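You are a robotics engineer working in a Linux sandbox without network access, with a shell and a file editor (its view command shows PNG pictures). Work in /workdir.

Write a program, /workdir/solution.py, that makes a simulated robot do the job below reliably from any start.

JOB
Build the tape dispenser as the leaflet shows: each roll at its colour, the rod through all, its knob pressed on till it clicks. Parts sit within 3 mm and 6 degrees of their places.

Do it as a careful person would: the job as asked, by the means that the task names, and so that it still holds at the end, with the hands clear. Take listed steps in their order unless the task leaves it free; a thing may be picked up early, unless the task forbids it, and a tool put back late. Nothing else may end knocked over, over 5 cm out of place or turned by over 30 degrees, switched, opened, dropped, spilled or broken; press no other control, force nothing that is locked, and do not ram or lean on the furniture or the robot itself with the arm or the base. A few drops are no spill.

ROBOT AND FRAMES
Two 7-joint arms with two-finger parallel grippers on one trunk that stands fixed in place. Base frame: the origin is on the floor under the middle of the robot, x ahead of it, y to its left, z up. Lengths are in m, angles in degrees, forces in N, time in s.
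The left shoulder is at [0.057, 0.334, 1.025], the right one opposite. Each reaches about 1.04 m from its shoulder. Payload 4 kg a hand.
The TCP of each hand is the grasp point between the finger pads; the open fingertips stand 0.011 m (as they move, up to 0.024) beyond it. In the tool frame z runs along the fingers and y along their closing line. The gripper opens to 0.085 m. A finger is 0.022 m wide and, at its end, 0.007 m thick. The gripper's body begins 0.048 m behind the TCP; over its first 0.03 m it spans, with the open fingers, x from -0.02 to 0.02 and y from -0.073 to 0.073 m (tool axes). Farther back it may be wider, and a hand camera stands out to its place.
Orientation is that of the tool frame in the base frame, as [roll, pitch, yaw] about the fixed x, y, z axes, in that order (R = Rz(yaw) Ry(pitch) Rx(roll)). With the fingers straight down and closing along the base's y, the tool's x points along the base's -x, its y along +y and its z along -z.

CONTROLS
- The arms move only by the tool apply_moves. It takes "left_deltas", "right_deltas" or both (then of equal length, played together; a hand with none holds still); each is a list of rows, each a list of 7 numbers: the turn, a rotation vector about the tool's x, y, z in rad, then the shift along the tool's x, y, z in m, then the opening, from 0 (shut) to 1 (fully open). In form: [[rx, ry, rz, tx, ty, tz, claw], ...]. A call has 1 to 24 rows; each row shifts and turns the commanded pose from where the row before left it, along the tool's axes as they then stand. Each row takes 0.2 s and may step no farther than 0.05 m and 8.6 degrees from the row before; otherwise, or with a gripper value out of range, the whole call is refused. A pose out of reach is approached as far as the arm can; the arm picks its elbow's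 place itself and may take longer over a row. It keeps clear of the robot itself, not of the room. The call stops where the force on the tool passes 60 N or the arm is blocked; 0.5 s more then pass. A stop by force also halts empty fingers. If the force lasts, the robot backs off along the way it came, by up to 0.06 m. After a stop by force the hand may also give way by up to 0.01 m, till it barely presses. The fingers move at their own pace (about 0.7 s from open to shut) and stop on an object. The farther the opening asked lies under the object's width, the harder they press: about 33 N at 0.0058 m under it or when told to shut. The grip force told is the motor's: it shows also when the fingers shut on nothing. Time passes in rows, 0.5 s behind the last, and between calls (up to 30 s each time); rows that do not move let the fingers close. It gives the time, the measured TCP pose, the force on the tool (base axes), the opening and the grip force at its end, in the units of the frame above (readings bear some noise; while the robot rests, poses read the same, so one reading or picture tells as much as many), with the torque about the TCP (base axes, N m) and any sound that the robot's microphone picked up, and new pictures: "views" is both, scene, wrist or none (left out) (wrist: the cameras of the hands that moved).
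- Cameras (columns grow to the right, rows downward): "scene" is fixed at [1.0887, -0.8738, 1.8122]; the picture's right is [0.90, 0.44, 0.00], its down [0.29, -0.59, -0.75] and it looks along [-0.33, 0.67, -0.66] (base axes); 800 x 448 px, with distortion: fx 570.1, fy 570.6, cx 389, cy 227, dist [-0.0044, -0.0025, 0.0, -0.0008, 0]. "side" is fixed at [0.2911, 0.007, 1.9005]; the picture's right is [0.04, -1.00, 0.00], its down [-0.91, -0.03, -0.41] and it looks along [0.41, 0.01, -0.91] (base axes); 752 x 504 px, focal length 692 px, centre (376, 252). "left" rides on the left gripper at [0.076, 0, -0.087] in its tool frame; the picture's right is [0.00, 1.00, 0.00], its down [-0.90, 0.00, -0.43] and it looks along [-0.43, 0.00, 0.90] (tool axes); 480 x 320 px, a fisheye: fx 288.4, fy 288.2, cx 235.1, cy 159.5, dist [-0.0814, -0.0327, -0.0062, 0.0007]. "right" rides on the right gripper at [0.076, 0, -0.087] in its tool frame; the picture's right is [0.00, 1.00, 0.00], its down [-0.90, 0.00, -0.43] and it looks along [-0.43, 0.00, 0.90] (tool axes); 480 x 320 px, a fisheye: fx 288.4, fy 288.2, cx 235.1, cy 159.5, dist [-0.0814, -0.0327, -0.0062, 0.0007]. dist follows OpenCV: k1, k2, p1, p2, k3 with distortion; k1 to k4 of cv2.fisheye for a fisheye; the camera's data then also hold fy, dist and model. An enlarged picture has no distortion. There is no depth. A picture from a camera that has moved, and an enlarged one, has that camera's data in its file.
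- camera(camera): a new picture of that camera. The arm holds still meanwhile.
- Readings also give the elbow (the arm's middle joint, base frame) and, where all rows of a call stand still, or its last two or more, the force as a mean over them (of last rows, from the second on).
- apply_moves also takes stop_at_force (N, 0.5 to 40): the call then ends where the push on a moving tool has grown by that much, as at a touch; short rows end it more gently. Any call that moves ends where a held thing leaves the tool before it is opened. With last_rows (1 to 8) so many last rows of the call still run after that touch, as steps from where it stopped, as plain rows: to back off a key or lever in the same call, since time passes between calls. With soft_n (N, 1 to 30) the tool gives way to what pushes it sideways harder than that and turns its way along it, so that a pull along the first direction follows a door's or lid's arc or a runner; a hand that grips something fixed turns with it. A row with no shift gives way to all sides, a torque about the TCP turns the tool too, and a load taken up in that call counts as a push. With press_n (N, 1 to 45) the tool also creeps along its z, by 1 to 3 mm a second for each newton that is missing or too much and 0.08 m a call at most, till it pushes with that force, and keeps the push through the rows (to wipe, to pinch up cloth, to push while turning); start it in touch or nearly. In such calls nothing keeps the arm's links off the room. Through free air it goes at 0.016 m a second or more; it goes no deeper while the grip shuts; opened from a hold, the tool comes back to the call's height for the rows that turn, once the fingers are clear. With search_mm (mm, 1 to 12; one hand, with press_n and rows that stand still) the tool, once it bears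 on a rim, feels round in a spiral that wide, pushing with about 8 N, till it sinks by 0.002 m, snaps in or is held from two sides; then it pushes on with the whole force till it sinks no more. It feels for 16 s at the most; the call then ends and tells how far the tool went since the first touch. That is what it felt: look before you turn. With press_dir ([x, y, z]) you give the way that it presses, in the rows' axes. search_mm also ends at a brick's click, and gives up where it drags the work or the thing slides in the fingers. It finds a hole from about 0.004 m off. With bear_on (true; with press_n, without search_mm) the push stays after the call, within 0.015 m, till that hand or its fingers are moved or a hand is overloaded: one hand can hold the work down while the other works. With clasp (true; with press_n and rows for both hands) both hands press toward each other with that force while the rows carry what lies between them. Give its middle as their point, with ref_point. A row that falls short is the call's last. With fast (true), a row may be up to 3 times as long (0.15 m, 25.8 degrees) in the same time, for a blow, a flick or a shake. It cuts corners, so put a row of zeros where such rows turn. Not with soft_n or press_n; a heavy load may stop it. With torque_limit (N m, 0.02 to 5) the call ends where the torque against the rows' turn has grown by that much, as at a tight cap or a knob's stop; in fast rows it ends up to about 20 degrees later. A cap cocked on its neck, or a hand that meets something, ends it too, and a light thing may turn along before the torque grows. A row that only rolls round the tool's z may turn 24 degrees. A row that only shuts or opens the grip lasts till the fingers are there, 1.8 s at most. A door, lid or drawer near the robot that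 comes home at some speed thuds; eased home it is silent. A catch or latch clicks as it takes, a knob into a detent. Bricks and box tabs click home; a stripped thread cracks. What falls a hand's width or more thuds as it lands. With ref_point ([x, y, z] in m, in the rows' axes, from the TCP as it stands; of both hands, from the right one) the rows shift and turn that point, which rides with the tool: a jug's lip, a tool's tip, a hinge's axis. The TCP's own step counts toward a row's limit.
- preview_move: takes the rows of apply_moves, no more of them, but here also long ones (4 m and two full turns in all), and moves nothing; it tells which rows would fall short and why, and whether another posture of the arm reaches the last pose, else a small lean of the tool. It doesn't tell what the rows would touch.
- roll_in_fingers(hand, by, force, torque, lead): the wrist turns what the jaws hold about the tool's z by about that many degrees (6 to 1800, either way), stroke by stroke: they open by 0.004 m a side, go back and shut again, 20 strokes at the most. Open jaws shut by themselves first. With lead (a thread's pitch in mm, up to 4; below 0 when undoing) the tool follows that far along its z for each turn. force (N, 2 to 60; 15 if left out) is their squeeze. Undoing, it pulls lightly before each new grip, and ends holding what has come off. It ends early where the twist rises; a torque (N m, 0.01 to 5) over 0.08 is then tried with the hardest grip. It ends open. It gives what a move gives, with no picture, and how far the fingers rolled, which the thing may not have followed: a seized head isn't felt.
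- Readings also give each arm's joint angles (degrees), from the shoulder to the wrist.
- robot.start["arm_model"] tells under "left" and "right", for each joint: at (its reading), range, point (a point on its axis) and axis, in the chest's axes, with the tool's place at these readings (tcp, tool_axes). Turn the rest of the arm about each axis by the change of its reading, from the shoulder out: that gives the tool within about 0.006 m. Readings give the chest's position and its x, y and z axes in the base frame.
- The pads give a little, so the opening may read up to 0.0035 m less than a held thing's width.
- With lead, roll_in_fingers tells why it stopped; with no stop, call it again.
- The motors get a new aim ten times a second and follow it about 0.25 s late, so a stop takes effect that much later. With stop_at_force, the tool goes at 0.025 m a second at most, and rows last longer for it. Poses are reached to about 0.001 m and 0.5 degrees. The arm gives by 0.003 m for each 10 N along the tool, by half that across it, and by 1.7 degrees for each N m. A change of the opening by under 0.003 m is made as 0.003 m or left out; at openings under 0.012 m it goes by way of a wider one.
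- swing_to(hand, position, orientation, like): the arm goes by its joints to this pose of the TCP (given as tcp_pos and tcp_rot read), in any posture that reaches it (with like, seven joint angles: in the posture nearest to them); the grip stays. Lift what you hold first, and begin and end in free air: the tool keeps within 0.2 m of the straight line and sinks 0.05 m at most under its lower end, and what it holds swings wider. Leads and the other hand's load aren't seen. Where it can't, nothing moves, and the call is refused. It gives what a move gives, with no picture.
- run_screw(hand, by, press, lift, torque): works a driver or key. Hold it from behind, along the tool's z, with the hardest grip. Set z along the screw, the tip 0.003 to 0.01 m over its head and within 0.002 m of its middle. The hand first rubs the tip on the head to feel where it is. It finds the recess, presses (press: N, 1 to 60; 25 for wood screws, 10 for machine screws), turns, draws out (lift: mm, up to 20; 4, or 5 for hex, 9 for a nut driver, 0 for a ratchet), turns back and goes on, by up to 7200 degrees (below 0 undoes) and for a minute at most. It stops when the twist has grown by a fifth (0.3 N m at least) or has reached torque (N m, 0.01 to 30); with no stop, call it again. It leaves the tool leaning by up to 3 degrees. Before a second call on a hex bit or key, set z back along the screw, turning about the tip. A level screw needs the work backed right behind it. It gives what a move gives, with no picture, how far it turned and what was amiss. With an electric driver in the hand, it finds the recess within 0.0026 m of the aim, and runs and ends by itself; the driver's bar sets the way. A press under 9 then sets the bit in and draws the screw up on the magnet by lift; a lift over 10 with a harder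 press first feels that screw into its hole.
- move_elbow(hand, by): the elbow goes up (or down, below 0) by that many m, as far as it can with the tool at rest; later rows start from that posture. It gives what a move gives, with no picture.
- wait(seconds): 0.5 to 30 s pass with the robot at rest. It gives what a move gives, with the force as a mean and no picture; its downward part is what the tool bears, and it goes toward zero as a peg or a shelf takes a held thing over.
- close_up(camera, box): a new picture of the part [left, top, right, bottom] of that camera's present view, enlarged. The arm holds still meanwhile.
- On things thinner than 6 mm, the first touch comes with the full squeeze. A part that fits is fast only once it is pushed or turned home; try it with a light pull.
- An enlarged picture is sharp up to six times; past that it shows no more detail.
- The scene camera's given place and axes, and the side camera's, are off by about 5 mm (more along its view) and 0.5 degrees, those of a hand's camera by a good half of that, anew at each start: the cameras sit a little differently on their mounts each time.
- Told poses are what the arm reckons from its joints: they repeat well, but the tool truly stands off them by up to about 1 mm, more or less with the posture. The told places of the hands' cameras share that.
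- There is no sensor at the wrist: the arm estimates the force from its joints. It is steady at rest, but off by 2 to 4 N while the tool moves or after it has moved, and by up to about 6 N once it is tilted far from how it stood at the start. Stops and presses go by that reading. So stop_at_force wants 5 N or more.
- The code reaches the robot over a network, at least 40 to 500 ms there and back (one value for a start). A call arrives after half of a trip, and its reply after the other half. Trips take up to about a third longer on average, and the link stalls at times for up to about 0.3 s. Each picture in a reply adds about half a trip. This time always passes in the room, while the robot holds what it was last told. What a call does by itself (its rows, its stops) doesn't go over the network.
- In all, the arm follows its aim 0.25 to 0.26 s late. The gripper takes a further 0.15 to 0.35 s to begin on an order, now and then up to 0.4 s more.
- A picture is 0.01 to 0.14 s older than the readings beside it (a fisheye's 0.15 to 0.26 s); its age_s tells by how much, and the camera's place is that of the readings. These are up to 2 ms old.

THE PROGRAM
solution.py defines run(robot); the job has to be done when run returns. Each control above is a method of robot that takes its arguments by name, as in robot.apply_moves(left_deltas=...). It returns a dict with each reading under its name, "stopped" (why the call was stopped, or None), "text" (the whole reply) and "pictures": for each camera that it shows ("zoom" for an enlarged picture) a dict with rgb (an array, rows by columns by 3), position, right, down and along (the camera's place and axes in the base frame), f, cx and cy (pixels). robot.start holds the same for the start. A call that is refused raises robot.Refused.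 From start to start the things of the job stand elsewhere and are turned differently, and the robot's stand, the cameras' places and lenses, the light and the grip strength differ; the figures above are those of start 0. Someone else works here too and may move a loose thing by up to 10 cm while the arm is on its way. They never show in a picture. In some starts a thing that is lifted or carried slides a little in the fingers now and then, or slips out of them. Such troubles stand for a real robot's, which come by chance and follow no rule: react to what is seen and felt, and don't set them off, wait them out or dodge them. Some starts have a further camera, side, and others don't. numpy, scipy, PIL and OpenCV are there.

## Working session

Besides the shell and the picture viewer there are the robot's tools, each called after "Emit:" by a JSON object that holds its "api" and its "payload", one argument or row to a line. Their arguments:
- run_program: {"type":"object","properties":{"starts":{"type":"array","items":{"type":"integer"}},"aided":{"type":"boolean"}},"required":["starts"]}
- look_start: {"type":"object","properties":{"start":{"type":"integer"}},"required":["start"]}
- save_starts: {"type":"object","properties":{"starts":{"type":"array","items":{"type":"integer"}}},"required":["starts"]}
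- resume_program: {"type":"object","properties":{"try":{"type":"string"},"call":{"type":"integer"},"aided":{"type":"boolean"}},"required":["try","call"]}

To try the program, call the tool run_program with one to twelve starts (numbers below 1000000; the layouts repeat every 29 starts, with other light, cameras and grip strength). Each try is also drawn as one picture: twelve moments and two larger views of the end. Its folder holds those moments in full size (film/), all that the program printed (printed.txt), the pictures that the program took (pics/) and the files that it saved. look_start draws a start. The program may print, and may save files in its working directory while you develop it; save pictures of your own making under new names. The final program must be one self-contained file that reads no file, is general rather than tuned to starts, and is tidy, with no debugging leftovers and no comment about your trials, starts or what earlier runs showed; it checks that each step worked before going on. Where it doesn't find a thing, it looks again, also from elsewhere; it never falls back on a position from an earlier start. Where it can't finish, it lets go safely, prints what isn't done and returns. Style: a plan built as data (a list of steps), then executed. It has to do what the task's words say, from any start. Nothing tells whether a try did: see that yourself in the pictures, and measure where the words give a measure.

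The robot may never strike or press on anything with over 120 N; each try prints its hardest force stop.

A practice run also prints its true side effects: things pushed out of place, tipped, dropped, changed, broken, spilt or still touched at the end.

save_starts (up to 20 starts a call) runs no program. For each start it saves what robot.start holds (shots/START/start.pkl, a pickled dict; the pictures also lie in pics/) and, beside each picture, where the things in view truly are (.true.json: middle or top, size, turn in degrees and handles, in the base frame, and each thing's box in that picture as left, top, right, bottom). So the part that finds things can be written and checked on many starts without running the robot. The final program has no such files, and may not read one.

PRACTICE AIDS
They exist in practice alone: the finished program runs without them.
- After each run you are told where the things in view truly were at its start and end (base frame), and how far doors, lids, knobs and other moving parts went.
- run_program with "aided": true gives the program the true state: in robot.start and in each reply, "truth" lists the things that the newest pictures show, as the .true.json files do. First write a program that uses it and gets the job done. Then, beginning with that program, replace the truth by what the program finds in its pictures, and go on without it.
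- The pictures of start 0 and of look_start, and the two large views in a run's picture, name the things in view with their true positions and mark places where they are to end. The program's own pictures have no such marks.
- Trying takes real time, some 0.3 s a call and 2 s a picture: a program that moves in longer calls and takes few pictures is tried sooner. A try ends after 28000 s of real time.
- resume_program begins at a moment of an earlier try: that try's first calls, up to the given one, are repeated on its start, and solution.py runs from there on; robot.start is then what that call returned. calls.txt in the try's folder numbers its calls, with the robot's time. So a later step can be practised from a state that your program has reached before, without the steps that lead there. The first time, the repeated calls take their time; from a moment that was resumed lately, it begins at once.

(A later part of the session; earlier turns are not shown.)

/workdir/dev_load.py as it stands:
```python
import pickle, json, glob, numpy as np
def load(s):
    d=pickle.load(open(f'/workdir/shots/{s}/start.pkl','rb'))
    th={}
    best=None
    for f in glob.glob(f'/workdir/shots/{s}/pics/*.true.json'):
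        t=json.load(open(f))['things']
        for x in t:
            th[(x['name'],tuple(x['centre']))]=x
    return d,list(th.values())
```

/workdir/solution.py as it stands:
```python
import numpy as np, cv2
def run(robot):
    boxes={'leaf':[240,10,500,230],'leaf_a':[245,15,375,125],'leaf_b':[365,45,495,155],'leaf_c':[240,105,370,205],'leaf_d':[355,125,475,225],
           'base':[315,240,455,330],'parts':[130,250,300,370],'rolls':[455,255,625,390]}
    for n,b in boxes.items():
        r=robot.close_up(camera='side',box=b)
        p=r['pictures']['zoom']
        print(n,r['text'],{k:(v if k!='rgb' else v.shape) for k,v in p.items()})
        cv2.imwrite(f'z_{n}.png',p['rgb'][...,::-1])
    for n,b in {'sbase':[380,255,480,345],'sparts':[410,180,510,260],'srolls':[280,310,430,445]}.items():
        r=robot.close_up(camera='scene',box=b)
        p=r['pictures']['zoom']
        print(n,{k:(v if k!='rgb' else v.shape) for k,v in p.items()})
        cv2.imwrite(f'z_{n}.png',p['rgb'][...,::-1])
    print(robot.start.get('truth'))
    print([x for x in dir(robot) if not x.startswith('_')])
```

View /workdir/tmp/a.png

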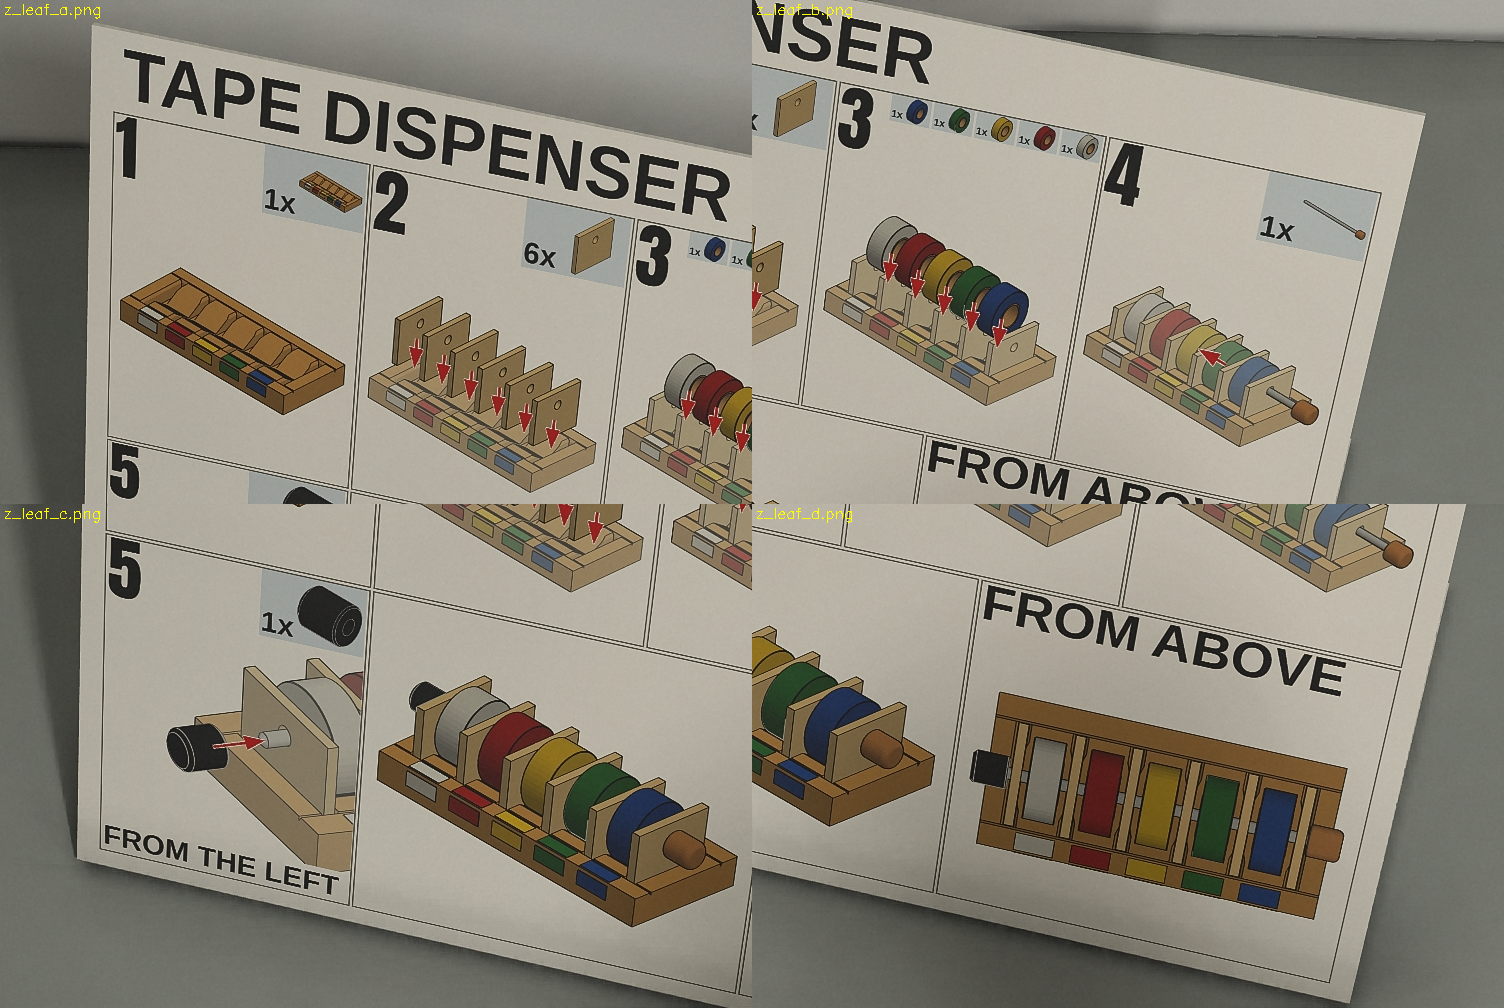

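View /workdir/tmp/b.png

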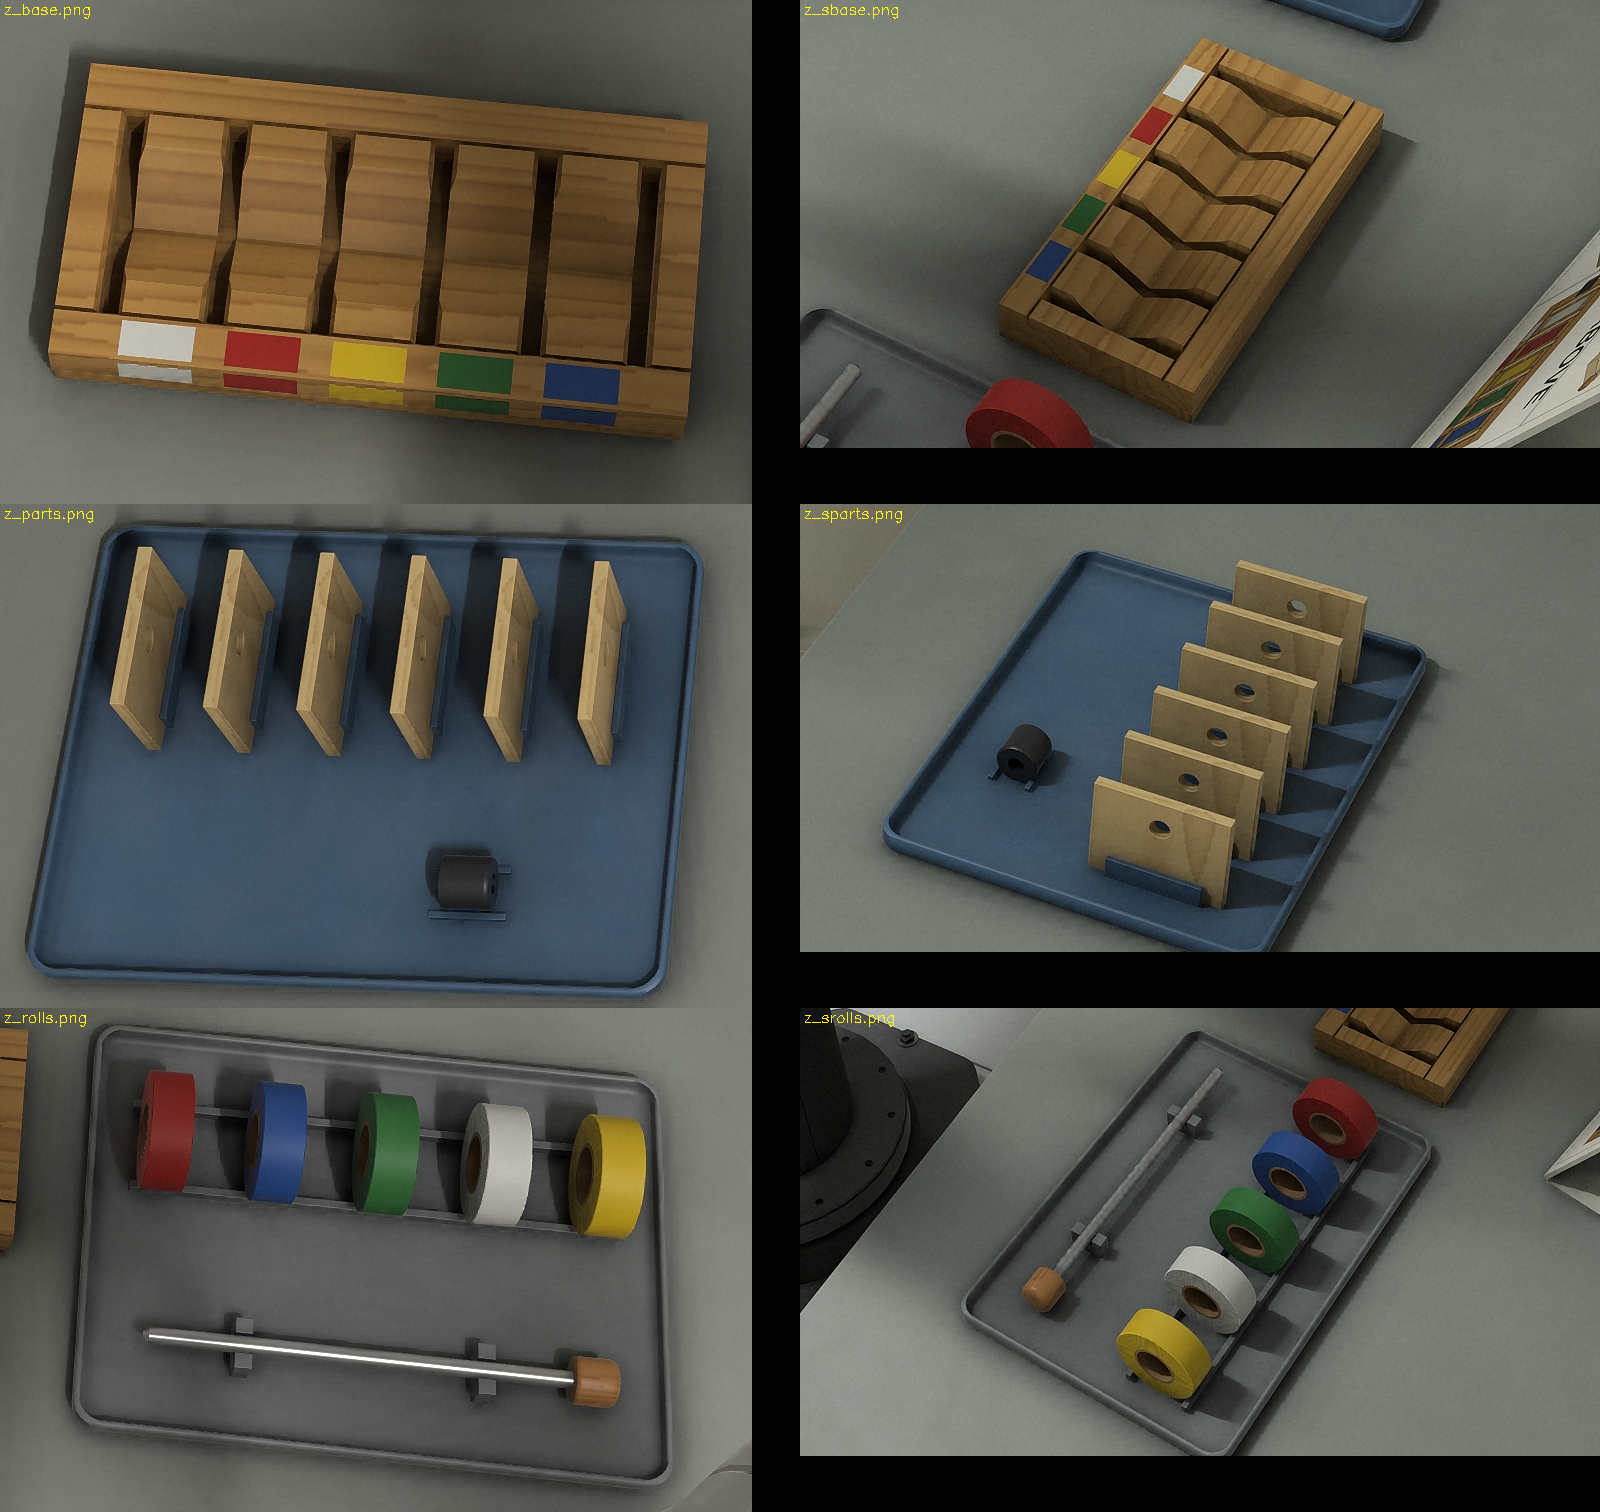

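```bash
cd /workdir; python3 -c "
from dev_load import *
from scipy.spatial.transform import Rotation as Ro
import cv2
np.set_printoptions(precision=4,suppress=True)
ims=[]
for s in range(29):
    d,t=load(s)
    for h in ('left','right'):
        p=d['pictures'][h]
        R=Ro.from_euler('xyz',d[h+'_tcp_rot'],degrees=True).as_matrix()
        if s<12: print(s,h,R.T@(p['position']-d[h+'_tcp_pos']),R.T@p['along'],R.T@p['right'],p['f'],p['cx'],p['cy'],p.get('dist'),p['rgb'].shape, d[h+'_joint angles'])
    if s<9: ims.append(d['pictures']['left']['rgb'])
M=np.vstack([np.hstack(ims[i:i+3]) for i in range(0,9,3)])
cv2.imwrite('tmp/a.png',M[...,::-1])
"
```

```text
0 left [ 0.0762  0.0011 -0.0869] [-0.4298 -0.0002  0.9029] [-0.0008  1.     -0.0001] 288.4 235.1 159.5 [-0.0814 -0.0327 -0.0062  0.0007] (320, 480, 3) [-37.1, 5.0, 6.2, 94.1, -0.6, 80.9, -136.6]
0 right [ 0.0755 -0.0008 -0.0863] [-0.4304  0.0007  0.9027] [-0.0001  1.     -0.0007] 288.4 235.1 159.5 [-0.0814 -0.0327 -0.0062  0.0007] (320, 480, 3) [-32.6, 21.3, -72.6, 89.7, 20.4, 83.9, 138.9]
1 left [ 0.0753 -0.0002 -0.0872] [-0.4294 -0.0004  0.9031] [-0.0006  1.      0.0002] 288.4 235.1 159.5 [-0.0814 -0.0327 -0.0062  0.0007] (320, 480, 3) [140.2, -46.3, 83.4, 88.6, 46.2, 95.7, 126.2]
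1 right [ 0.0772 -0.0005 -0.0866] [-0.4292  0.0002  0.9033] [-0.0005  1.     -0.0005] 288.4 235.1 159.5 [-0.0814 -0.0327 -0.0062  0.0007] (320, 480, 3) [8.3, 35.0, -31.1, 72.3, 17.7, 77.3, 141.4]
2 left [ 0.0765 -0.0005 -0.0871] [-0.4292  0.0017  0.9033] [ 0.0011  1.     -0.0013] 288.4 235.1 159.5 [-0.0814 -0.0327 -0.0062  0.0007] (320, 480, 3) [-28.1, 19.9, -50.2, 82.8, 15.2, 84.4, 158.1]
2 right [ 0.0763  0.0008 -0.0865] [-0.4292  0.0012  0.9032] [-0.      1.     -0.0013] 288.4 235.1 159.5 [-0.0814 -0.0327 -0.0062  0.0007] (320, 480, 3) [1.0, 35.2, -39.7, 75.9, 22.1, 76.6, 139.5]
3 left [ 0.0767 -0.0014 -0.0869] [-0.4294 -0.0004  0.9032] [0.0001 1.     0.0005] 288.4 235.1 159.5 [-0.0814 -0.0327 -0.0062  0.0007] (320, 480, 3) [-38.3, 25.2, -67.7, 84.4, 23.3, 85.8, 150.8]
3 right [ 0.0771  0.0008 -0.0862] [-0.4294 -0.0001  0.9032] [0.0009 1.     0.0004] 288.4 235.1 159.5 [-0.0814 -0.0327 -0.0062  0.0007] (320, 480, 3) [-31.3, 5.4, 8.7, 97.4, -0.9, 77.1, -140.0]
4 left [ 0.0756  0.001  -0.0872] [-0.4293 -0.0018  0.9032] [-0.0013  1.      0.0014] 288.4 235.1 159.5 [-0.0814 -0.0327 -0.0062  0.0007] (320, 480, 3) [-26.2, 23.4, 21.3, 77.5, -8.4, 80.7, -132.8]
4 right [ 0.0759 -0.0011 -0.086 ] [-0.4286 -0.0026  0.9035] [-0.0021  1.      0.002 ] 288.4 235.1 159.5 [-0.0814 -0.0327 -0.0062  0.0007] (320, 480, 3) [-24.8, 31.8, -59.5, 88.9, 28.0, 75.4, 141.8]
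5 left [ 0.0765 -0.0005 -0.087 ] [-0.4301 -0.0006  0.9029] [0.0005 1.     0.0008] 288.4 235.1 159.5 [-0.0814 -0.0327 -0.0062  0.0007] (320, 480, 3) [-7.2, 30.7, -43.5, 78.6, 21.1, 78.9, 143.7]
5 right [ 0.0769  0.0007 -0.0866] [-0.4303  0.001   0.9027] [ 0.0016  1.     -0.0002] 288.4 235.1 159.5 [-0.0814 -0.0327 -0.0062  0.0007] (320, 480, 3) [-23.5, 31.8, -63.4, 80.6, 28.2, 84.6, 141.1]
6 left [ 0.0772 -0.0006 -0.0871] [-0.4301  0.0011  0.9028] [-0.0004  1.     -0.0015] 288.4 235.1 159.5 [-0.0814 -0.0327 -0.0062  0.0007] (320, 480, 3) [-4.9, 18.9, -23.6, 79.8, 7.5, 82.8, 161.5]
6 right [ 0.0765  0.001  -0.086 ] [-0.4307  0.0015  0.9025] [ 0.0007  1.     -0.0013] 288.4 235.1 159.5 [-0.0814 -0.0327 -0.0062  0.0007] (320, 480, 3) [-21.1, 36.9, -55.5, 81.9, 30.6, 77.1, 144.2]
7 left [ 0.0771  0.0008 -0.0871] [-0.4314  0.0001  0.9021] [0.0006 1.     0.0003] 288.4 235.1 159.5 [-0.0814 -0.0327 -0.0062  0.0007] (320, 480, 3) [-4.3, 15.4, -36.8, 84.0, 9.2, 83.6, 147.4]
7 right [ 0.0753  0.0005 -0.0862] [-0.431   0.0006  0.9024] [-0.0008  1.     -0.0011] 288.4 235.1 159.5 [-0.0814 -0.0327 -0.0062  0.0007] (320, 480, 3) [-23.1, 32.4, -62.3, 83.1, 28.7, 81.5, 140.4]
8 left [ 0.077   0.0008 -0.0867] [-0.4307 -0.0006  0.9025] [-0.001   1.      0.0002] 288.4 235.1 159.5 [-0.0814 -0.0327 -0.0062  0.0007] (320, 480, 3) [-51.9, 24.3, -6.2, 82.5, 2.7, 73.4, -134.6]
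8 right [ 0.0757  0.0003 -0.0863] [-0.4311 -0.0004  0.9023] [-0.0012  1.      0.    ] 288.4 235.1 159.5 [-0.0814 -0.0327 -0.0062  0.0007] (320, 480, 3) [-15.4, 31.8, -51.4, 84.8, 25.2, 75.4, 141.9]
9 left [ 0.0754 -0.0003 -0.0869] [-0.4297 -0.001   0.9029] [-0.0006  1.      0.0009] 288.4 235.1 159.5 [-0.0814 -0.0327 -0.0062  0.0007] (320, 480, 3) [-57.6, 25.2, -8.3, 84.4, 3.7, 70.6, -131.2]
9 right [ 0.0767 -0.0005 -0.0866] [-0.4289 -0.0009  0.9033] [0.0004 1.     0.0011] 288.4 235.1 159.5 [-0.0814 -0.0327 -0.0062  0.0007] (320, 480, 3) [-16.9, 23.6, 29.1, 74.5, -11.3, 84.7, -135.0]
10 left [ 0.0752  0.0004 -0.0869] [-0.4318 -0.0005  0.902 ] [-0.0014  1.     -0.0001] 288.4 235.1 159.5 [-0.0814 -0.0327 -0.0062  0.0007] (320, 480, 3) [-37.1, 23.0, 16.9, 79.5, -6.6, 78.4, -126.0]
10 right [ 0.0764 -0.0009 -0.0865] [-0.4314 -0.0004  0.9021] [-0.0019  1.     -0.0005] 288.4 235.1 159.5 [-0.0814 -0.0327 -0.0062  0.0007] (320, 480, 3) [-30.6, 5.6, 10.0, 98.1, -1.0, 76.3, -139.2]
11 left [ 0.0771 -0.0004 -0.0869] [-0.4297  0.0007  0.903 ] [ 0.0007  1.     -0.0004] 288.4 235.1 159.5 [-0.0814 -0.0327 -0.0062  0.0007] (320, 480, 3) [37.2, 34.3, 62.2, 83.5, -30.4, 80.3, -154.1]
11 right [ 0.0759  0.0009 -0.0867] [-0.4298 -0.0001  0.9029] [0.0004 1.     0.0003] 288.4 235.1 159.5 [-0.0814 -0.0327 -0.0062  0.0007] (320, 480, 3) [-28.0, 5.8, 12.3, 99.1, -1.3, 75.2, -139.3]
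```

View /workdir/tmp/a.png

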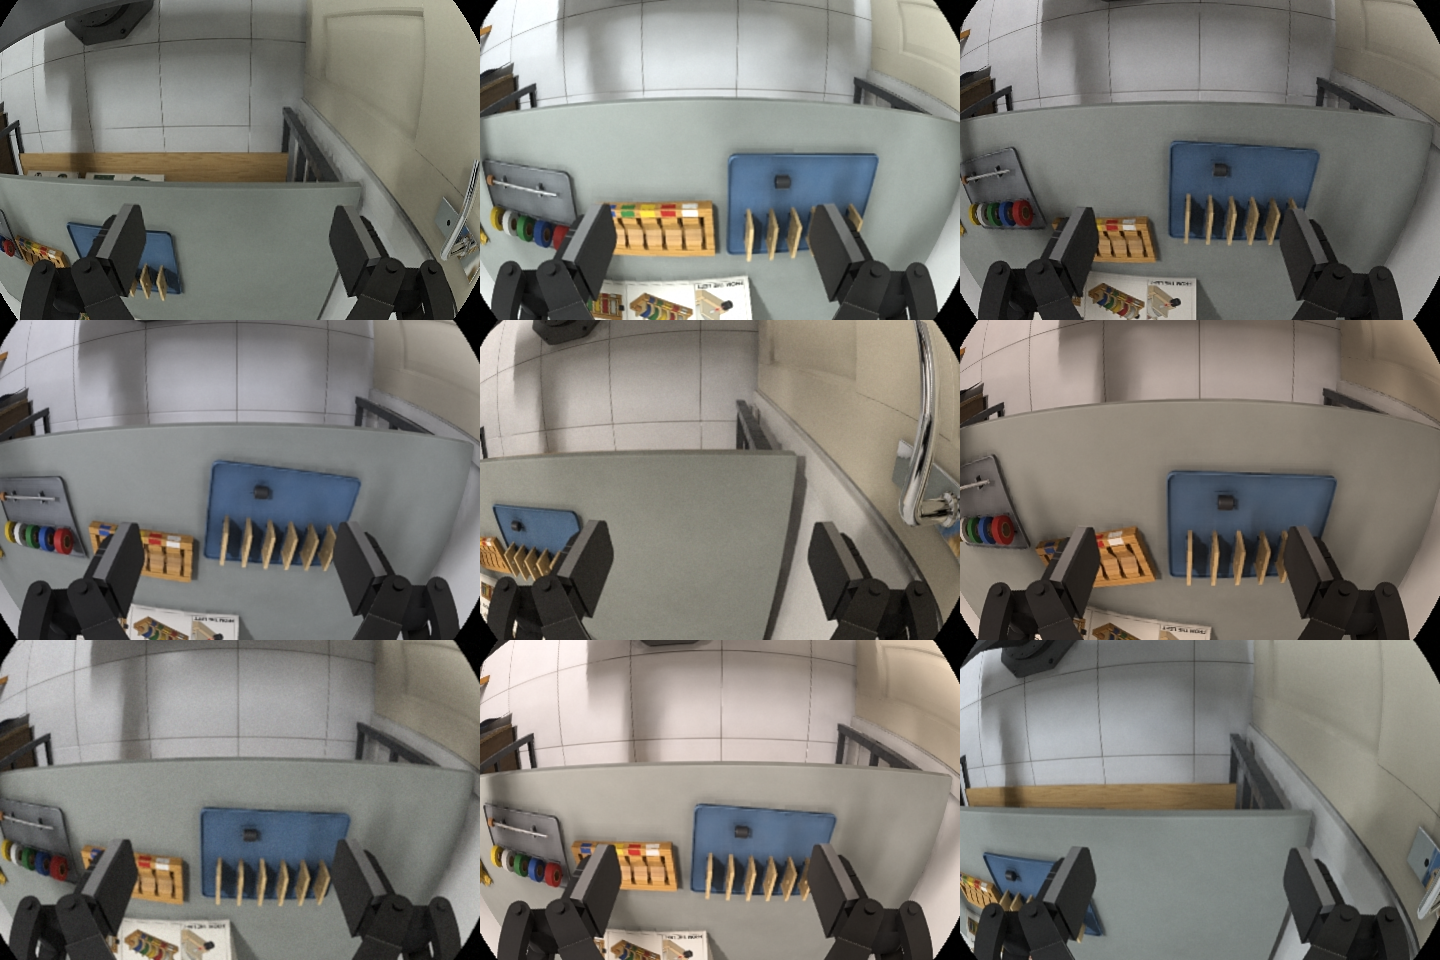

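```bash
cd /workdir; cat > exp_lib.py <<'E'
import numpy as np, cv2, pickle
from scipy.spatial.transform import Rotation as Ro
np.set_printoptions(precision=4,suppress=True,linewidth=200)
def pose(p,R):
    T=np.eye(4);T[:3,:3]=R;T[:3,3]=p;return T
def rz(a): return Ro.from_euler('z',a,degrees=True).as_matrix()
def ry(a): return Ro.from_euler('y',a,degrees=True).as_matrix()
def rx(a): return Ro.from_euler('x',a,degrees=True).as_matrix()
DOWN=np.diag([-1.,1,-1])
class Arm:
    def __init__(s,robot,h):
        s.r=robot;s.h=h;s.upd(robot.start);s.claw=min(1,robot.start[h+'_grip_width']/0.085);s.log=[]
    def upd(s,d):
        s.d=d;s.T=pose(d[s.h+'_tcp_pos'],Ro.from_euler('xyz',d[s.h+'_tcp_rot'],degrees=True).as_matrix())
    def rows(s,A,B,claw,step=0.04,ang=8):
        w=Ro.from_matrix(A[:3,:3].T@B[:3,:3]).as_rotvec();d=B[:3,3]-A[:3,3]
        n=max(1,int(np.ceil(max(np.linalg.norm(d)/step,np.degrees(np.linalg.norm(w))/ang))))
        out=[]
        for i in range(n):
            R=A[:3,:3]@Ro.from_rotvec(w*i/n).as_matrix()
            out.append([*(w/n),*(R.T@d/n),claw])
        return [[float(x) for x in r] for r in out]
    def go(s,T,claw=None,step=0.04,verbose=True,**k):
        if claw is not None:s.claw=claw
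        rows=s.rows(s.T,T,s.claw,step)
        for i in range(0,len(rows),24):
            d=s.r.apply_moves(**{s.h+'_deltas':rows[i:i+24]},**k);s.upd(d)
            if d['stopped']:break
        if verbose:print(s.h,'go',T[:3,3],'err mm',(s.T[:3,3]-T[:3,3])*1e3,'deg',np.degrees(Ro.from_matrix(s.T[:3,:3]@T[:3,:3].T).as_rotvec()),'F',d[s.h+'_contact_force'],'w',d[s.h+'_grip_width'],'t',d['time'],d['stopped'])
        return d
    def grip(s,w):
        s.claw=w/0.085
        d=s.r.apply_moves(**{s.h+'_deltas':[[0,0,0,0,0,0,s.claw]]});s.upd(d)
        print(s.h,'grip',w,d[s.h+'_grip_width'],d[s.h+'_grip_force'],d['time']);return d
    def snap(s,name,box=None):
        d=s.r.camera(camera=s.h) if box is None else s.r.close_up(camera=s.h,box=box)
        p=d['pictures'][s.h if box is None else 'zoom']
        p=dict(p);p['T']=s.T.copy();p['truth']=d.get('truth');p['w']=s.d[s.h+'_grip_width']
        pickle.dump(p,open(name+'.pkl','wb'));cv2.imwrite(name+'.png',p['rgb'][...,::-1]);return p
def project(p,X):
    X=np.atleast_2d(X);R=np.array([p['right'],p['down'],p['along']]);c=(X-p['position'])@R.T
    x=c[:,:2]/c[:,2:]
    if p.get('model')=='fisheye':
        r=np.linalg.norm(x,axis=1)+1e-12;t=np.arctan(r);k=p['dist']
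        x=x*(t*(1+k[0]*t**2+k[1]*t**4+k[2]*t**6+k[3]*t**8)/r)[:,None]
    elif p.get('model')=='radial':
        k=p['dist'];r2=(x**2).sum(1);a,b=x.T;g=1+k[0]*r2+k[1]*r2**2+k[4]*r2**3
        x=np.c_[a*g+2*k[2]*a*b+k[3]*(r2+2*a*a),b*g+k[2]*(r2+2*b*b)+2*k[3]*a*b]
    return x*[p['f'],p.get('fy',p['f'])]+[p['cx'],p['cy']]
E
cat exp_lib.py - > solution.py <<'E'
def run(robot):
    L=Arm(robot,'left');R=Arm(robot,'right')
    b=[t for t in robot.start['truth'] if t['name']=='dispenser base'][0]
    c=np.array(b['centre']);yaw=b['yaw']+90
    d=L.go(pose([0.6,0.3,0.98],DOWN));print(d['text'])
    L.go(pose([0.6,0.3,0.98],DOWN))
    L.go(pose([0.6,0.3,0.98],DOWN))
    R.go(pose([0.45,-0.35,1.05],DOWN))
    B=rz(yaw)
    for i,(off,Rt) in enumerate([([0.0,0,0.15],B@DOWN),([0.0,0,0.07],B@DOWN),([0.05,0,0.13],B@ry(20)@DOWN),([0.0,0,0.1],B@rz(-60)@DOWN)]):
        T=pose(c+B@off,Rt);L.go(T);d=L.go(T);print(d['left_joint angles'])
        p=L.snap(f'b{i}')
        print({k:v for k,v in p.items() if k not in('rgb','truth')}, L.T[:3,:3].T@(p['position']-L.T[:3,3]))
        u=project(p,c+[0,0,0.012])[0]
        p=L.snap(f'b{i}z',[int(u[0]-120),int(u[1]-80),int(u[0]+120),int(u[1]+80)])
        print({k:v for k,v in p.items() if k not in('rgb','truth')})
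        p=L.snap(f'b{i}zz',[int(u[0]-60),int(u[1]-60),int(u[0]+60),int(u[1]+20)])
        p=L.snap(f'b{i}zs',[int(u[0]+50),int(u[1]-60),int(u[0]+170),int(u[1]+20)])
        print({k:v for k,v in p.items() if k not in('rgb','truth')})
    L.go(pose(c+[0,0,0.2],DOWN))
    for w in (0.04,0.02,0.0):
        L.grip(w);L.snap(f'f{int(w*1000)}');L.snap(f'f{int(w*1000)}z',[140,180,340,320])
    print(robot.preview_move(left_deltas=[[0,0,0,-0.2,0,0,1]])['text'])
E
```

```text
(no output)
```

Emit:
{"api": "run_program", "payload": {
  "starts": [0],
  "aided": true
}}

```text
start 0: the program ran to its end; ended at 32 s after 39 calls; force stops 0; side effects: none; picture: runs/004_start0/film.png
truly, at the start (base frame, m): dispenser base middle [0.756, 0.01, 0.752], turned -94.0 degrees; partition middle [0.735, 0.405, 0.771], turned -90.0 degrees; partition middle [0.735, 0.367, 0.771], turned -90.0 degrees; partition middle [0.735, 0.329, 0.771], turned -90.0 degrees; partition middle [0.735, 0.291, 0.771], turned -90.0 degrees; partition middle [0.735, 0.253, 0.771], turned -90.0 degrees; partition middle [0.735, 0.215, 0.771], turned -90.0 degrees; satin roll middle [0.736, -0.313, 0.772], turned -94.0 degrees; satin roll middle [0.748, -0.16, 0.772], turned -94.0 degrees; satin roll middle [0.732, -0.364, 0.772], turned -94.0 degrees; satin roll middle [0.74, -0.262, 0.772], turned -94.0 degrees; satin roll middle [0.744, -0.211, 0.772], turned -94.0 degrees; steel rod middle [0.645, -0.256, 0.758], turned 176.0 degrees; rod knob middle [0.643, 0.264, 0.755], turned 0.0 degrees; satin roll tray middle [0.701, -0.259, 0.749], turned -94.0 degrees
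truly, at the end (base frame, m): dispenser base middle [0.756, 0.01, 0.752], turned -94.0 degrees; partition middle [0.735, 0.405, 0.771], turned -90.0 degrees; partition middle [0.735, 0.367, 0.771], turned -90.0 degrees; partition middle [0.735, 0.329, 0.771], turned -90.0 degrees; partition middle [0.735, 0.291, 0.771], turned -90.0 degrees; partition middle [0.735, 0.253, 0.771], turned -90.0 degrees; partition middle [0.735, 0.215, 0.771], turned -90.0 degrees; satin roll middle [0.736, -0.313, 0.772], turned -94.0 degrees; satin roll middle [0.748, -0.16, 0.772], turned -94.0 degrees; satin roll middle [0.732, -0.364, 0.772], turned -94.0 degrees; satin roll middle [0.74, -0.262, 0.772], turned -94.0 degrees; satin roll middle [0.744, -0.211, 0.772], turned -94.0 degrees; steel rod middle [0.645, -0.256, 0.758], turned 176.0 degrees; rod knob middle [0.643, 0.264, 0.755], turned 0.0 degrees; partition tray middle [0.7, 0.31, 0.748], turned -90.0 degrees; dispenser leaflet middle [1.025, 0.062, 0.873], turned -103.0 degrees
array([0.6218, 0.1151, 1.011 ]), 'right': array([0.0659, 0.9978, 0.0008]), 'down': array([ 0.897 , -0.0597,  0.4379]), 'along': array([ 0.4371, -0.0283, -0.899 ]), 'f': 1117.8, 'cx': 174.0, 'cy': 250.1, 'age_s': 0.193, 'T': array([[-0.9978,  0.0663,  0.0087,  0.6983],
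       [ 0.0663,  0.9978, -0.0006,  0.1088],
       [-0.0087, -0.    , -1.    ,  0.9243],
       [ 0.    ,  0.    ,  0.    ,  1.    ]]), 'w': 0.0853}
left go [0.756 0.01  0.852] err mm [-32.   51.3  37.4] deg [-0.227  -0.2019 31.2999] F [0.2, 1.4, 0.2] w 0.0853 t 21.0 None
left go [0.756 0.01  0.852] err mm [-29.7  46.2  31.8] deg [-0.2839 -0.763  27.702 ] F [0.0, 0.6, 1.5] w 0.0853 t 22.3 None
[24.3, 75.8, 90.2, 2.1, -89.4, 103.4, -165.7]
{'position': array([0.6637, 0.103 , 0.9697]), 'right': array([0.5922, 0.8057, 0.0067]), 'down': array([ 0.721 , -0.5336,  0.442 ]), 'along': array([ 0.3597, -0.2569, -0.897 ]), 'f': 288.4, 'cx': 235.1, 'cy': 159.5, 'fy': 288.2, 'dist': array([-0.0814, -0.0327, -0.0062,  0.0007]), 'model': 'fisheye', 'age_s': 0.193, 'T': array([[-0.8059,  0.5919,  0.014 ,  0.7263],
       [ 0.592 ,  0.806 , -0.0016,  0.0562],
       [-0.0122,  0.007 , -0.9999,  0.8838],
       [ 0.    ,  0.    ,  0.    ,  1.    ]]), 'w': 0.0853} [ 0.0771  0.0013 -0.0868]
{'position': array([0.6637, 0.103 , 0.9698]), 'right': array([0.5921, 0.8057, 0.0067]), 'down': array([ 0.7209, -0.5335,  0.4422]), 'along': array([ 0.3599, -0.257 , -0.8969]), 'f': 485.7, 'cx': 302.1, 'cy': 175.3, 'age_s': 0.205, 'T': array([[-0.8059,  0.5919,  0.014 ,  0.7263],
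       [ 0.592 ,  0.806 , -0.0016,  0.0562],
       [-0.0122,  0.007 , -0.9999,  0.8838],
       [ 0.    ,  0.    ,  0.    ,  1.    ]]), 'w': 0.0853}
{'position': array([0.6637, 0.103 , 0.9699]), 'right': array([0.5922, 0.8057, 0.0067]), 'down': array([ 0.7209, -0.5335,  0.4423]), 'along': array([ 0.3599, -0.2571, -0.8969]), 'f': 986.7, 'cx': -82.0, 'cy': 202.1, 'age_s': 0.215, 'T': array([[-0.8059,  0.5919,  0.014 ,  0.7263],
       [ 0.592 ,  0.806 , -0.0016,  0.0562],
       [-0.0122,  0.007 , -0.9999,  0.8838],
       [ 0.    ,  0.    ,  0.    ,  1.    ]]), 'w': 0.0853}
left go [0.756 0.01  0.952] err mm [-30.3  44.8 -65.4] deg [ -0.1144  -1.0298 -35.2973] F [0.6, 0.8, 1.5] w 0.0853 t 25.0 None
left grip 0.04 0.04 0.0 26.6
left grip 0.02 0.02 0.0 28.7
left grip 0.0 0.0 26.2 30.9
left hand would fall short: row 1 (row 1: joint 4 at its end (1 is at the shoulder); short by 0.199 m and 0.0 degrees; no clear posture reaches the last pose from here)
```

```bash
cd /workdir; grep -v -e "^{" -e "^   " runs/004_start0/printed.txt | cut -c1-250; python3 -c "
from dev_load import *
d,t=load(0)
for h in ('left','right'):
    m=d['arm_model'][h]; P=np.array(m['point']+[m['tcp']]); print(np.linalg.norm(np.diff(P,axis=0),axis=1))
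"
```

```text
left go [0.6  0.3  0.98] err mm [ 0.  -0.8  0.1] deg [ 0.1     0.1    -0.0001] F [2.0, 0.7, -0.3] w 0.0853 t 2.9 None
time: 2.9
left_tcp_pos: [0.6, 0.2992, 0.9801]
left_tcp_rot: [179.9, -0.1, 180.0]
left_contact_force: [2.0, 0.7, -0.3]
left_ft_torque: [-0.12, 0.23, -0.1]
left_grip_width: 0.0853
left_grip_force: 0.1
left_joint angles: [13.1, 34.8, 18.1, 71.2, -10.4, 75.7, -175.4]
left_elbow: [0.297, 0.2809, 1.3689]
right_tcp_pos: [0.4108, -0.2074, 1.079]
right_tcp_rot: [180.0, 0.1, 179.9]
right_contact_force: [0.2, -0.1, -0.5]
right_ft_torque: [0.15, 0.14, 0.01]
right_grip_width: 0.0853
right_grip_force: 0.0
right_joint angles: [-32.6, 21.2, -72.6, 89.8, 20.4, 83.9, 138.9]
right_elbow: [0.1782, -0.4169, 1.4189]
left joints allow a turn about the tool's z of: [360.0, -30.0]
chest position: [-0.0001, 0.0001, 1.0248]
chest axes: [[1.0, -0.0001, 0.0001], [0.0001, 1.0, 0.0], [-0.0001, 0.0, 1.0]]
left go [0.6  0.3  0.98] err mm [-0.1  1.1  0. ] deg [ 0.  -0.1 -0. ] F [-0.8, -0.5, -0.5] w 0.0853 t 3.8 None
left go [0.6  0.3  0.98] err mm [ 0.1 -0.3 -0.2] deg [ 0. -0. -0.] F [-0.3, -0.4, -0.9] w 0.0853 t 4.8 None
right go [ 0.45 -0.35  1.05] err mm [-0.3 -0.6 -0.1] deg [ 0.2999 -0.1003 -0.0997] F [0.3, 0.1, -1.7] w 0.0853 t 6.4 None
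left go [0.756 0.01  0.902] err mm [-58.9 108.8  29.4] deg [-0.1997  0.011   1.7   ] F [-0.2, 0.4, 0.3] w 0.0853 t 9.6 None
left go [0.756 0.01  0.902] err mm [-58.9 105.2  28.9] deg [-0.3113 -0.1819  1.1995] F [-0.3, 1.2, 0.0] w 0.0853 t 10.5 None
[35.3, 71.5, 94.2, 35.2, -82.7, 107.3, -175.5]
left go [0.756 0.01  0.822] err mm [-58.7 102.8 105.5] deg [-0.0318 -0.499   0.7   ] F [-0.5, 0.7, -0.1] w 0.0853 t 13.1 None
left go [0.756 0.01  0.822] err mm [-57.5 100.2 103.4] deg [ 0.068  -0.5054  0.7004] F [0.7, -0.5, 1.4] w 0.0853 t 14.0 None
[35.7, 72.0, 94.1, 35.0, -82.6, 106.5, -175.6]
left go [0.8059 0.0065 0.882 ] err mm [-107.6782  101.9878   42.3   ] deg [ -1.3943 -20.4525   0.1979] F [1.1, -0.7, 0.7] w 0.0853 t 16.5 None
left go [0.8059 0.0065 0.882 ] err mm [-107.5782  102.2878   42.3   ] deg [ -1.3943 -20.4525   0.1979] F [1.1, -0.6, 0.7] w 0.0853 t 17.5 None
[35.9, 72.0, 94.0, 35.2, -82.6, 106.4, -175.1]
left go [0.756 0.01  0.852] err mm [-32.   51.3  37.4] deg [-0.227  -0.2019 31.2999] F [0.2, 1.4, 0.2] w 0.0853 t 21.0 None
left go [0.756 0.01  0.852] err mm [-29.7  46.2  31.8] deg [-0.2839 -0.763  27.702 ] F [0.0, 0.6, 1.5] w 0.0853 t 22.3 None
[24.3, 75.8, 90.2, 2.1, -89.4, 103.4, -165.7]
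left go [0.756 0.01  0.952] err mm [-30.3  44.8 -65.4] deg [ -0.1144  -1.0298 -35.2973] F [0.6, 0.8, 1.5] w 0.0853 t 25.0 None
left grip 0.04 0.04 0.0 26.6
left grip 0.02 0.02 0.0 28.7
left grip 0.0 0.0 26.2 30.9
left hand would fall short: row 1 (row 1: joint 4 at its end (1 is at the shoulder); short by 0.199 m and 0.0 degrees; no clear posture reaches the last pose from here)
[0.12851183 0.21050751 0.21046926 0.20858718 0.10589778 0.16740024
 0.1421    ]
[0.12851156 0.21050914 0.21040069 0.20855222 0.10588664 0.16750039
 0.14200035]
```

View /workdir/runs/004_start0/film.png

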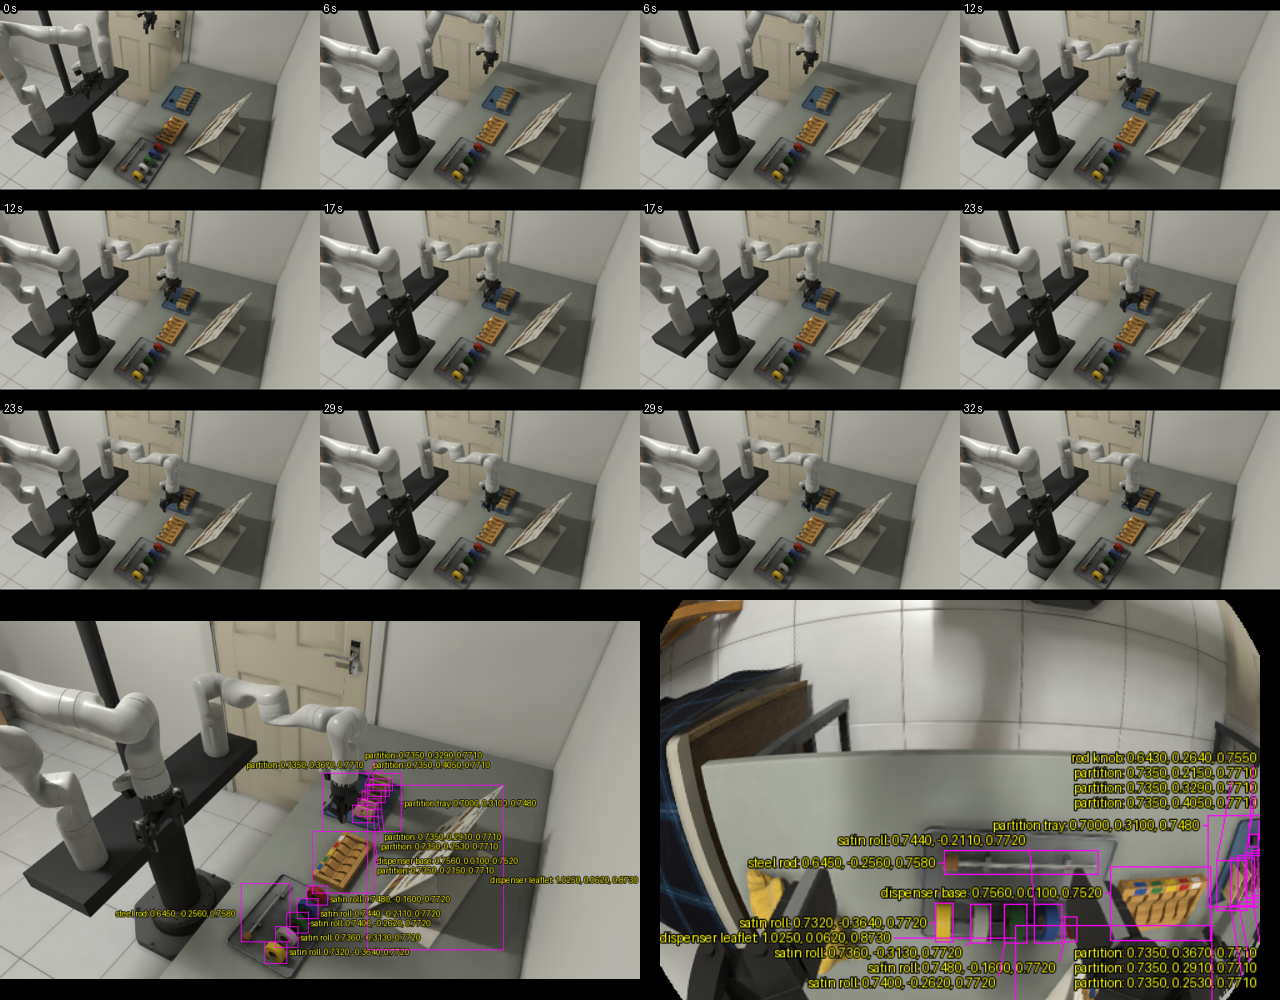

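```bash
cd /workdir; cat > dev_ik.py <<'E'
from dev_load import *
from exp_lib import *
from scipy.optimize import least_squares
D0=load(0)[0]
def fk(h,q,m=None):
    m=m or D0['arm_model'][h]
    T=np.eye(4);pts=[]
    for i in range(7):
        R=Ro.from_rotvec(np.array(m['axis'][i])*np.radians(q[i]-m['at'][i])).as_matrix();p=np.array(m['point'][i])
        pts.append(T[:3,:3]@p+T[:3,3]+[0,0,1.0248])
        T=T@pose(p-R@p,R)
    T=T@pose(m['tcp'],np.array(m['tool_axes']).T);T[2,3]+=1.0248
    return T,pts
def ik(h,T,q0):
    rg=np.array(D0['arm_model'][h]['range'])
    def f(q):
        A,_=fk(h,q);return np.r_[(A[:3,3]-T[:3,3])*1000,Ro.from_matrix(A[:3,:3].T@T[:3,:3]).as_rotvec()*200,(q-q0)*0.003]
    r=least_squares(f,np.array(q0,float),bounds=rg.T);return r.x,np.linalg.norm(r.fun[:6])
FACE=np.diag([1.,-1,-1])
if __name__=='__main__':
    for h,s in(('left',1),('right',-1)):
        for p,R in (([0.62,0.3*s,1.0],ry(-30)@FACE),([0.62,0.3*s,0.8],ry(-40)@FACE),([0.78,-0.09*s,0.8],ry(-40)@FACE),([0.78,-0.16*s,0.8],ry(-45)@FACE),([0.72,-0.26*s,0.8],ry(-55)@FACE),([0.64,0.3*s,0.76],rx(-30*s)@rz(90*s)@FACE),([0.64,0.3*s,0.76],rx(-30*s)@rz(-90*s)@FACE)):
            q,e=ik(h,pose(p,R),[0,40,0,80,0,50,0]);print(h,p,q.round(0),round(e,2),fk(h,q)[1][3])
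E
python3 dev_ik.py
```

```text
left [0.62, 0.3, 1.0] [  5.  18.   1. 101.   3.  30.  -6.] 0.0 [0.1932 0.324  1.4239]
left [0.62, 0.3, 0.8] [  6.  41.   2. 123.  -4. -24.  -1.] 0.0 [0.3375 0.3053 1.3402]
left [0.78, -0.09, 0.8] [ 48.  69.  27.  50.   4.  32. -48.] 0.0 [0.3274 0.0395 1.1705]
left [0.78, -0.16, 0.8] [ 52.  76.  29.  36.  10.  39. -58.] 0.0 [0.3186 0.0122 1.121 ]
left [0.72, -0.26, 0.8] [ 62.  84.  35.  26.  19.  46. -77.] 0.0 [ 0.2628 -0.0367  1.0644]
left [0.64, 0.3, 0.76] [-12.  59.   1.  73. -36.  60. -56.] 0.0 [0.4129 0.4078 1.2405]
left [0.64, 0.3, 0.76] [-31.  67. -41.  72.  10.  54.  94.] 0.0 [0.3854 0.5373 1.1931]
right [0.62, -0.3, 1.0] [  5.  18.   1. 101.   3.  30.  -6.] 0.0 [ 0.1932 -0.324   1.4239]
right [0.62, -0.3, 0.8] [  6.  41.   2. 123.  -4. -24.  -1.] 0.0 [ 0.3374 -0.3052  1.3401]
right [0.78, 0.09, 0.8] [ 48.  69.  27.  50.   4.  32. -48.] 0.0 [ 0.3274 -0.0396  1.1703]
right [0.78, 0.16, 0.8] [ 52.  76.  29.  36.  10.  39. -58.] 0.0 [ 0.3187 -0.0123  1.1207]
right [0.72, 0.26, 0.8] [ 62.  84.  35.  26.  19.  46. -77.] 0.0 [0.263  0.0364 1.0641]
right [0.64, -0.3, 0.76] [-12.  59.   1.  73. -36.  60. -56.] 0.0 [ 0.4129 -0.4078  1.2403]
right [0.64, -0.3, 0.76] [-31.  67. -41.  72.  10.  54.  94.] 0.0 [ 0.3853 -0.5372  1.193 ]
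```

```bash
cd /workdir; python3 - <<'E'
s=open('exp_lib.py').read()
s=s.replace("s.log=[]","s.C=s.T.copy()")
s=s.replace("rows=s.rows(s.T,T,s.claw,step)","rows=s.rows(s.C,T,s.claw,step);s.C=T.copy()")
s=s.replace("            if d['stopped']:break","            if d['stopped']:s.C=s.T.copy();break")
s=s.replace("    def grip(s,w):","""    def swing(s,T,like):
        d=s.r.swing_to(hand=s.h,position=list(T[:3,3]),orientation=list(Ro.from_matrix(T[:3,:3]).as_euler('xyz',degrees=True)),like=like);s.upd(d);s.C=T.copy()
        print('swing',(s.T[:3,3]-T[:3,3])*1e3,d[s.h+'_joint angles'],d['time'],d['stopped'])
    def grip(s,w):""")
s=s.replace("d['time'],d['stopped'])\n        return d","d['time'],d['stopped'],np.round(d[s.h+'_joint angles']))\n        return d")
s=s.replace("DOWN=np","FACE=np.diag([1.,-1,-1])\nDOWN=np")
open('exp_lib.py','w').write(s)
E
cat exp_lib.py - > solution.py <<'E'
def run(robot):
    L=Arm(robot,'left');R=Arm(robot,'right')
    tr=robot.start['truth']
    b=[t for t in tr if t['name']=='dispenser base'][0]
    c=np.array(b['centre']);yaw=b['yaw']+90
    L.swing(pose([0.62,0.3,1.0],ry(-30)@FACE),[5,18,1,101,3,30,-6])
    R.swing(pose([0.62,-0.3,1.0],ry(-30)@FACE),[5,18,1,101,3,30,-6])
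    L.go(L.C);L.go(L.C);R.go(R.C)
    L.snap('oL');R.snap('oR')
    L.snap('fL0',[60,180,180,300]);L.snap('fL1',[300,180,420,300])
    B=rz(yaw)
    for i,(off,Rt) in enumerate([([-0.06,0,0.13],B@ry(-30)@FACE),([-0.04,0,0.06],B@ry(-30)@FACE),([-0.06,0.06,0.04],B@ry(-55)@FACE),([-0.03,0.1,0.05],B@rz(-60)@ry(-55)@FACE)]):
        T=pose(c+B@off,Rt);L.go(T);d=L.go(T)
        p=L.snap(f'b{i}')
        print( L.T[:3,:3].T@(p['position']-L.T[:3,3]))
        u=project(p,c+[0,0,0.012])[0]
        for j,box in enumerate([[u[0]-180,u[1]-120,u[0]+180,u[1]+120],[175,60,295,140],[175,120,295,200],[295,60,415,140],[295,120,415,200]]):
            box=np.clip(box,0,[480,320,480,320])
            p=L.snap(f'b{i}z{j}',[int(x) for x in box])
    ps=sorted([t for t in tr if t['name']=='partition'],key=lambda t:t['centre'][1])
    c0=np.array(ps[0]['centre']);Rp=rz(ps[0]['yaw']+90)@ry(-40)@FACE
    L.go(pose(c0+[0,0,0.15],Rp),claw=0.025/0.085)
    T=pose(c0+[-0.02,0,0.08],Rp);L.go(T);L.go(T);L.snap('p0');L.snap('p0z',[135,60,335,260])
    T=pose(c0+[-0.015,0,0.027],Rp);L.go(T,step=0.02);L.go(T);L.snap('p1');L.snap('p1z',[135,100,335,300])
    L.grip(0);L.snap('p2');L.snap('p2z',[135,100,335,300])
    T=pose(c0+[-0.015,0,0.10],Rp);L.go(T,step=0.02);p=L.snap('p3');L.snap('p3z',[135,100,335,300])
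    print([t for t in p['truth'] if t['name']=='partition'])
    T=pose(c+B@[-0.015,0.0825,0.08],B@ry(-40)@FACE);L.go(T);L.go(T);p=L.snap('p4');L.snap('p4z',[135,100,335,300])
    print([t for t in p['truth'] if t['name']=='partition'])
E
```

```text
(no output)
```

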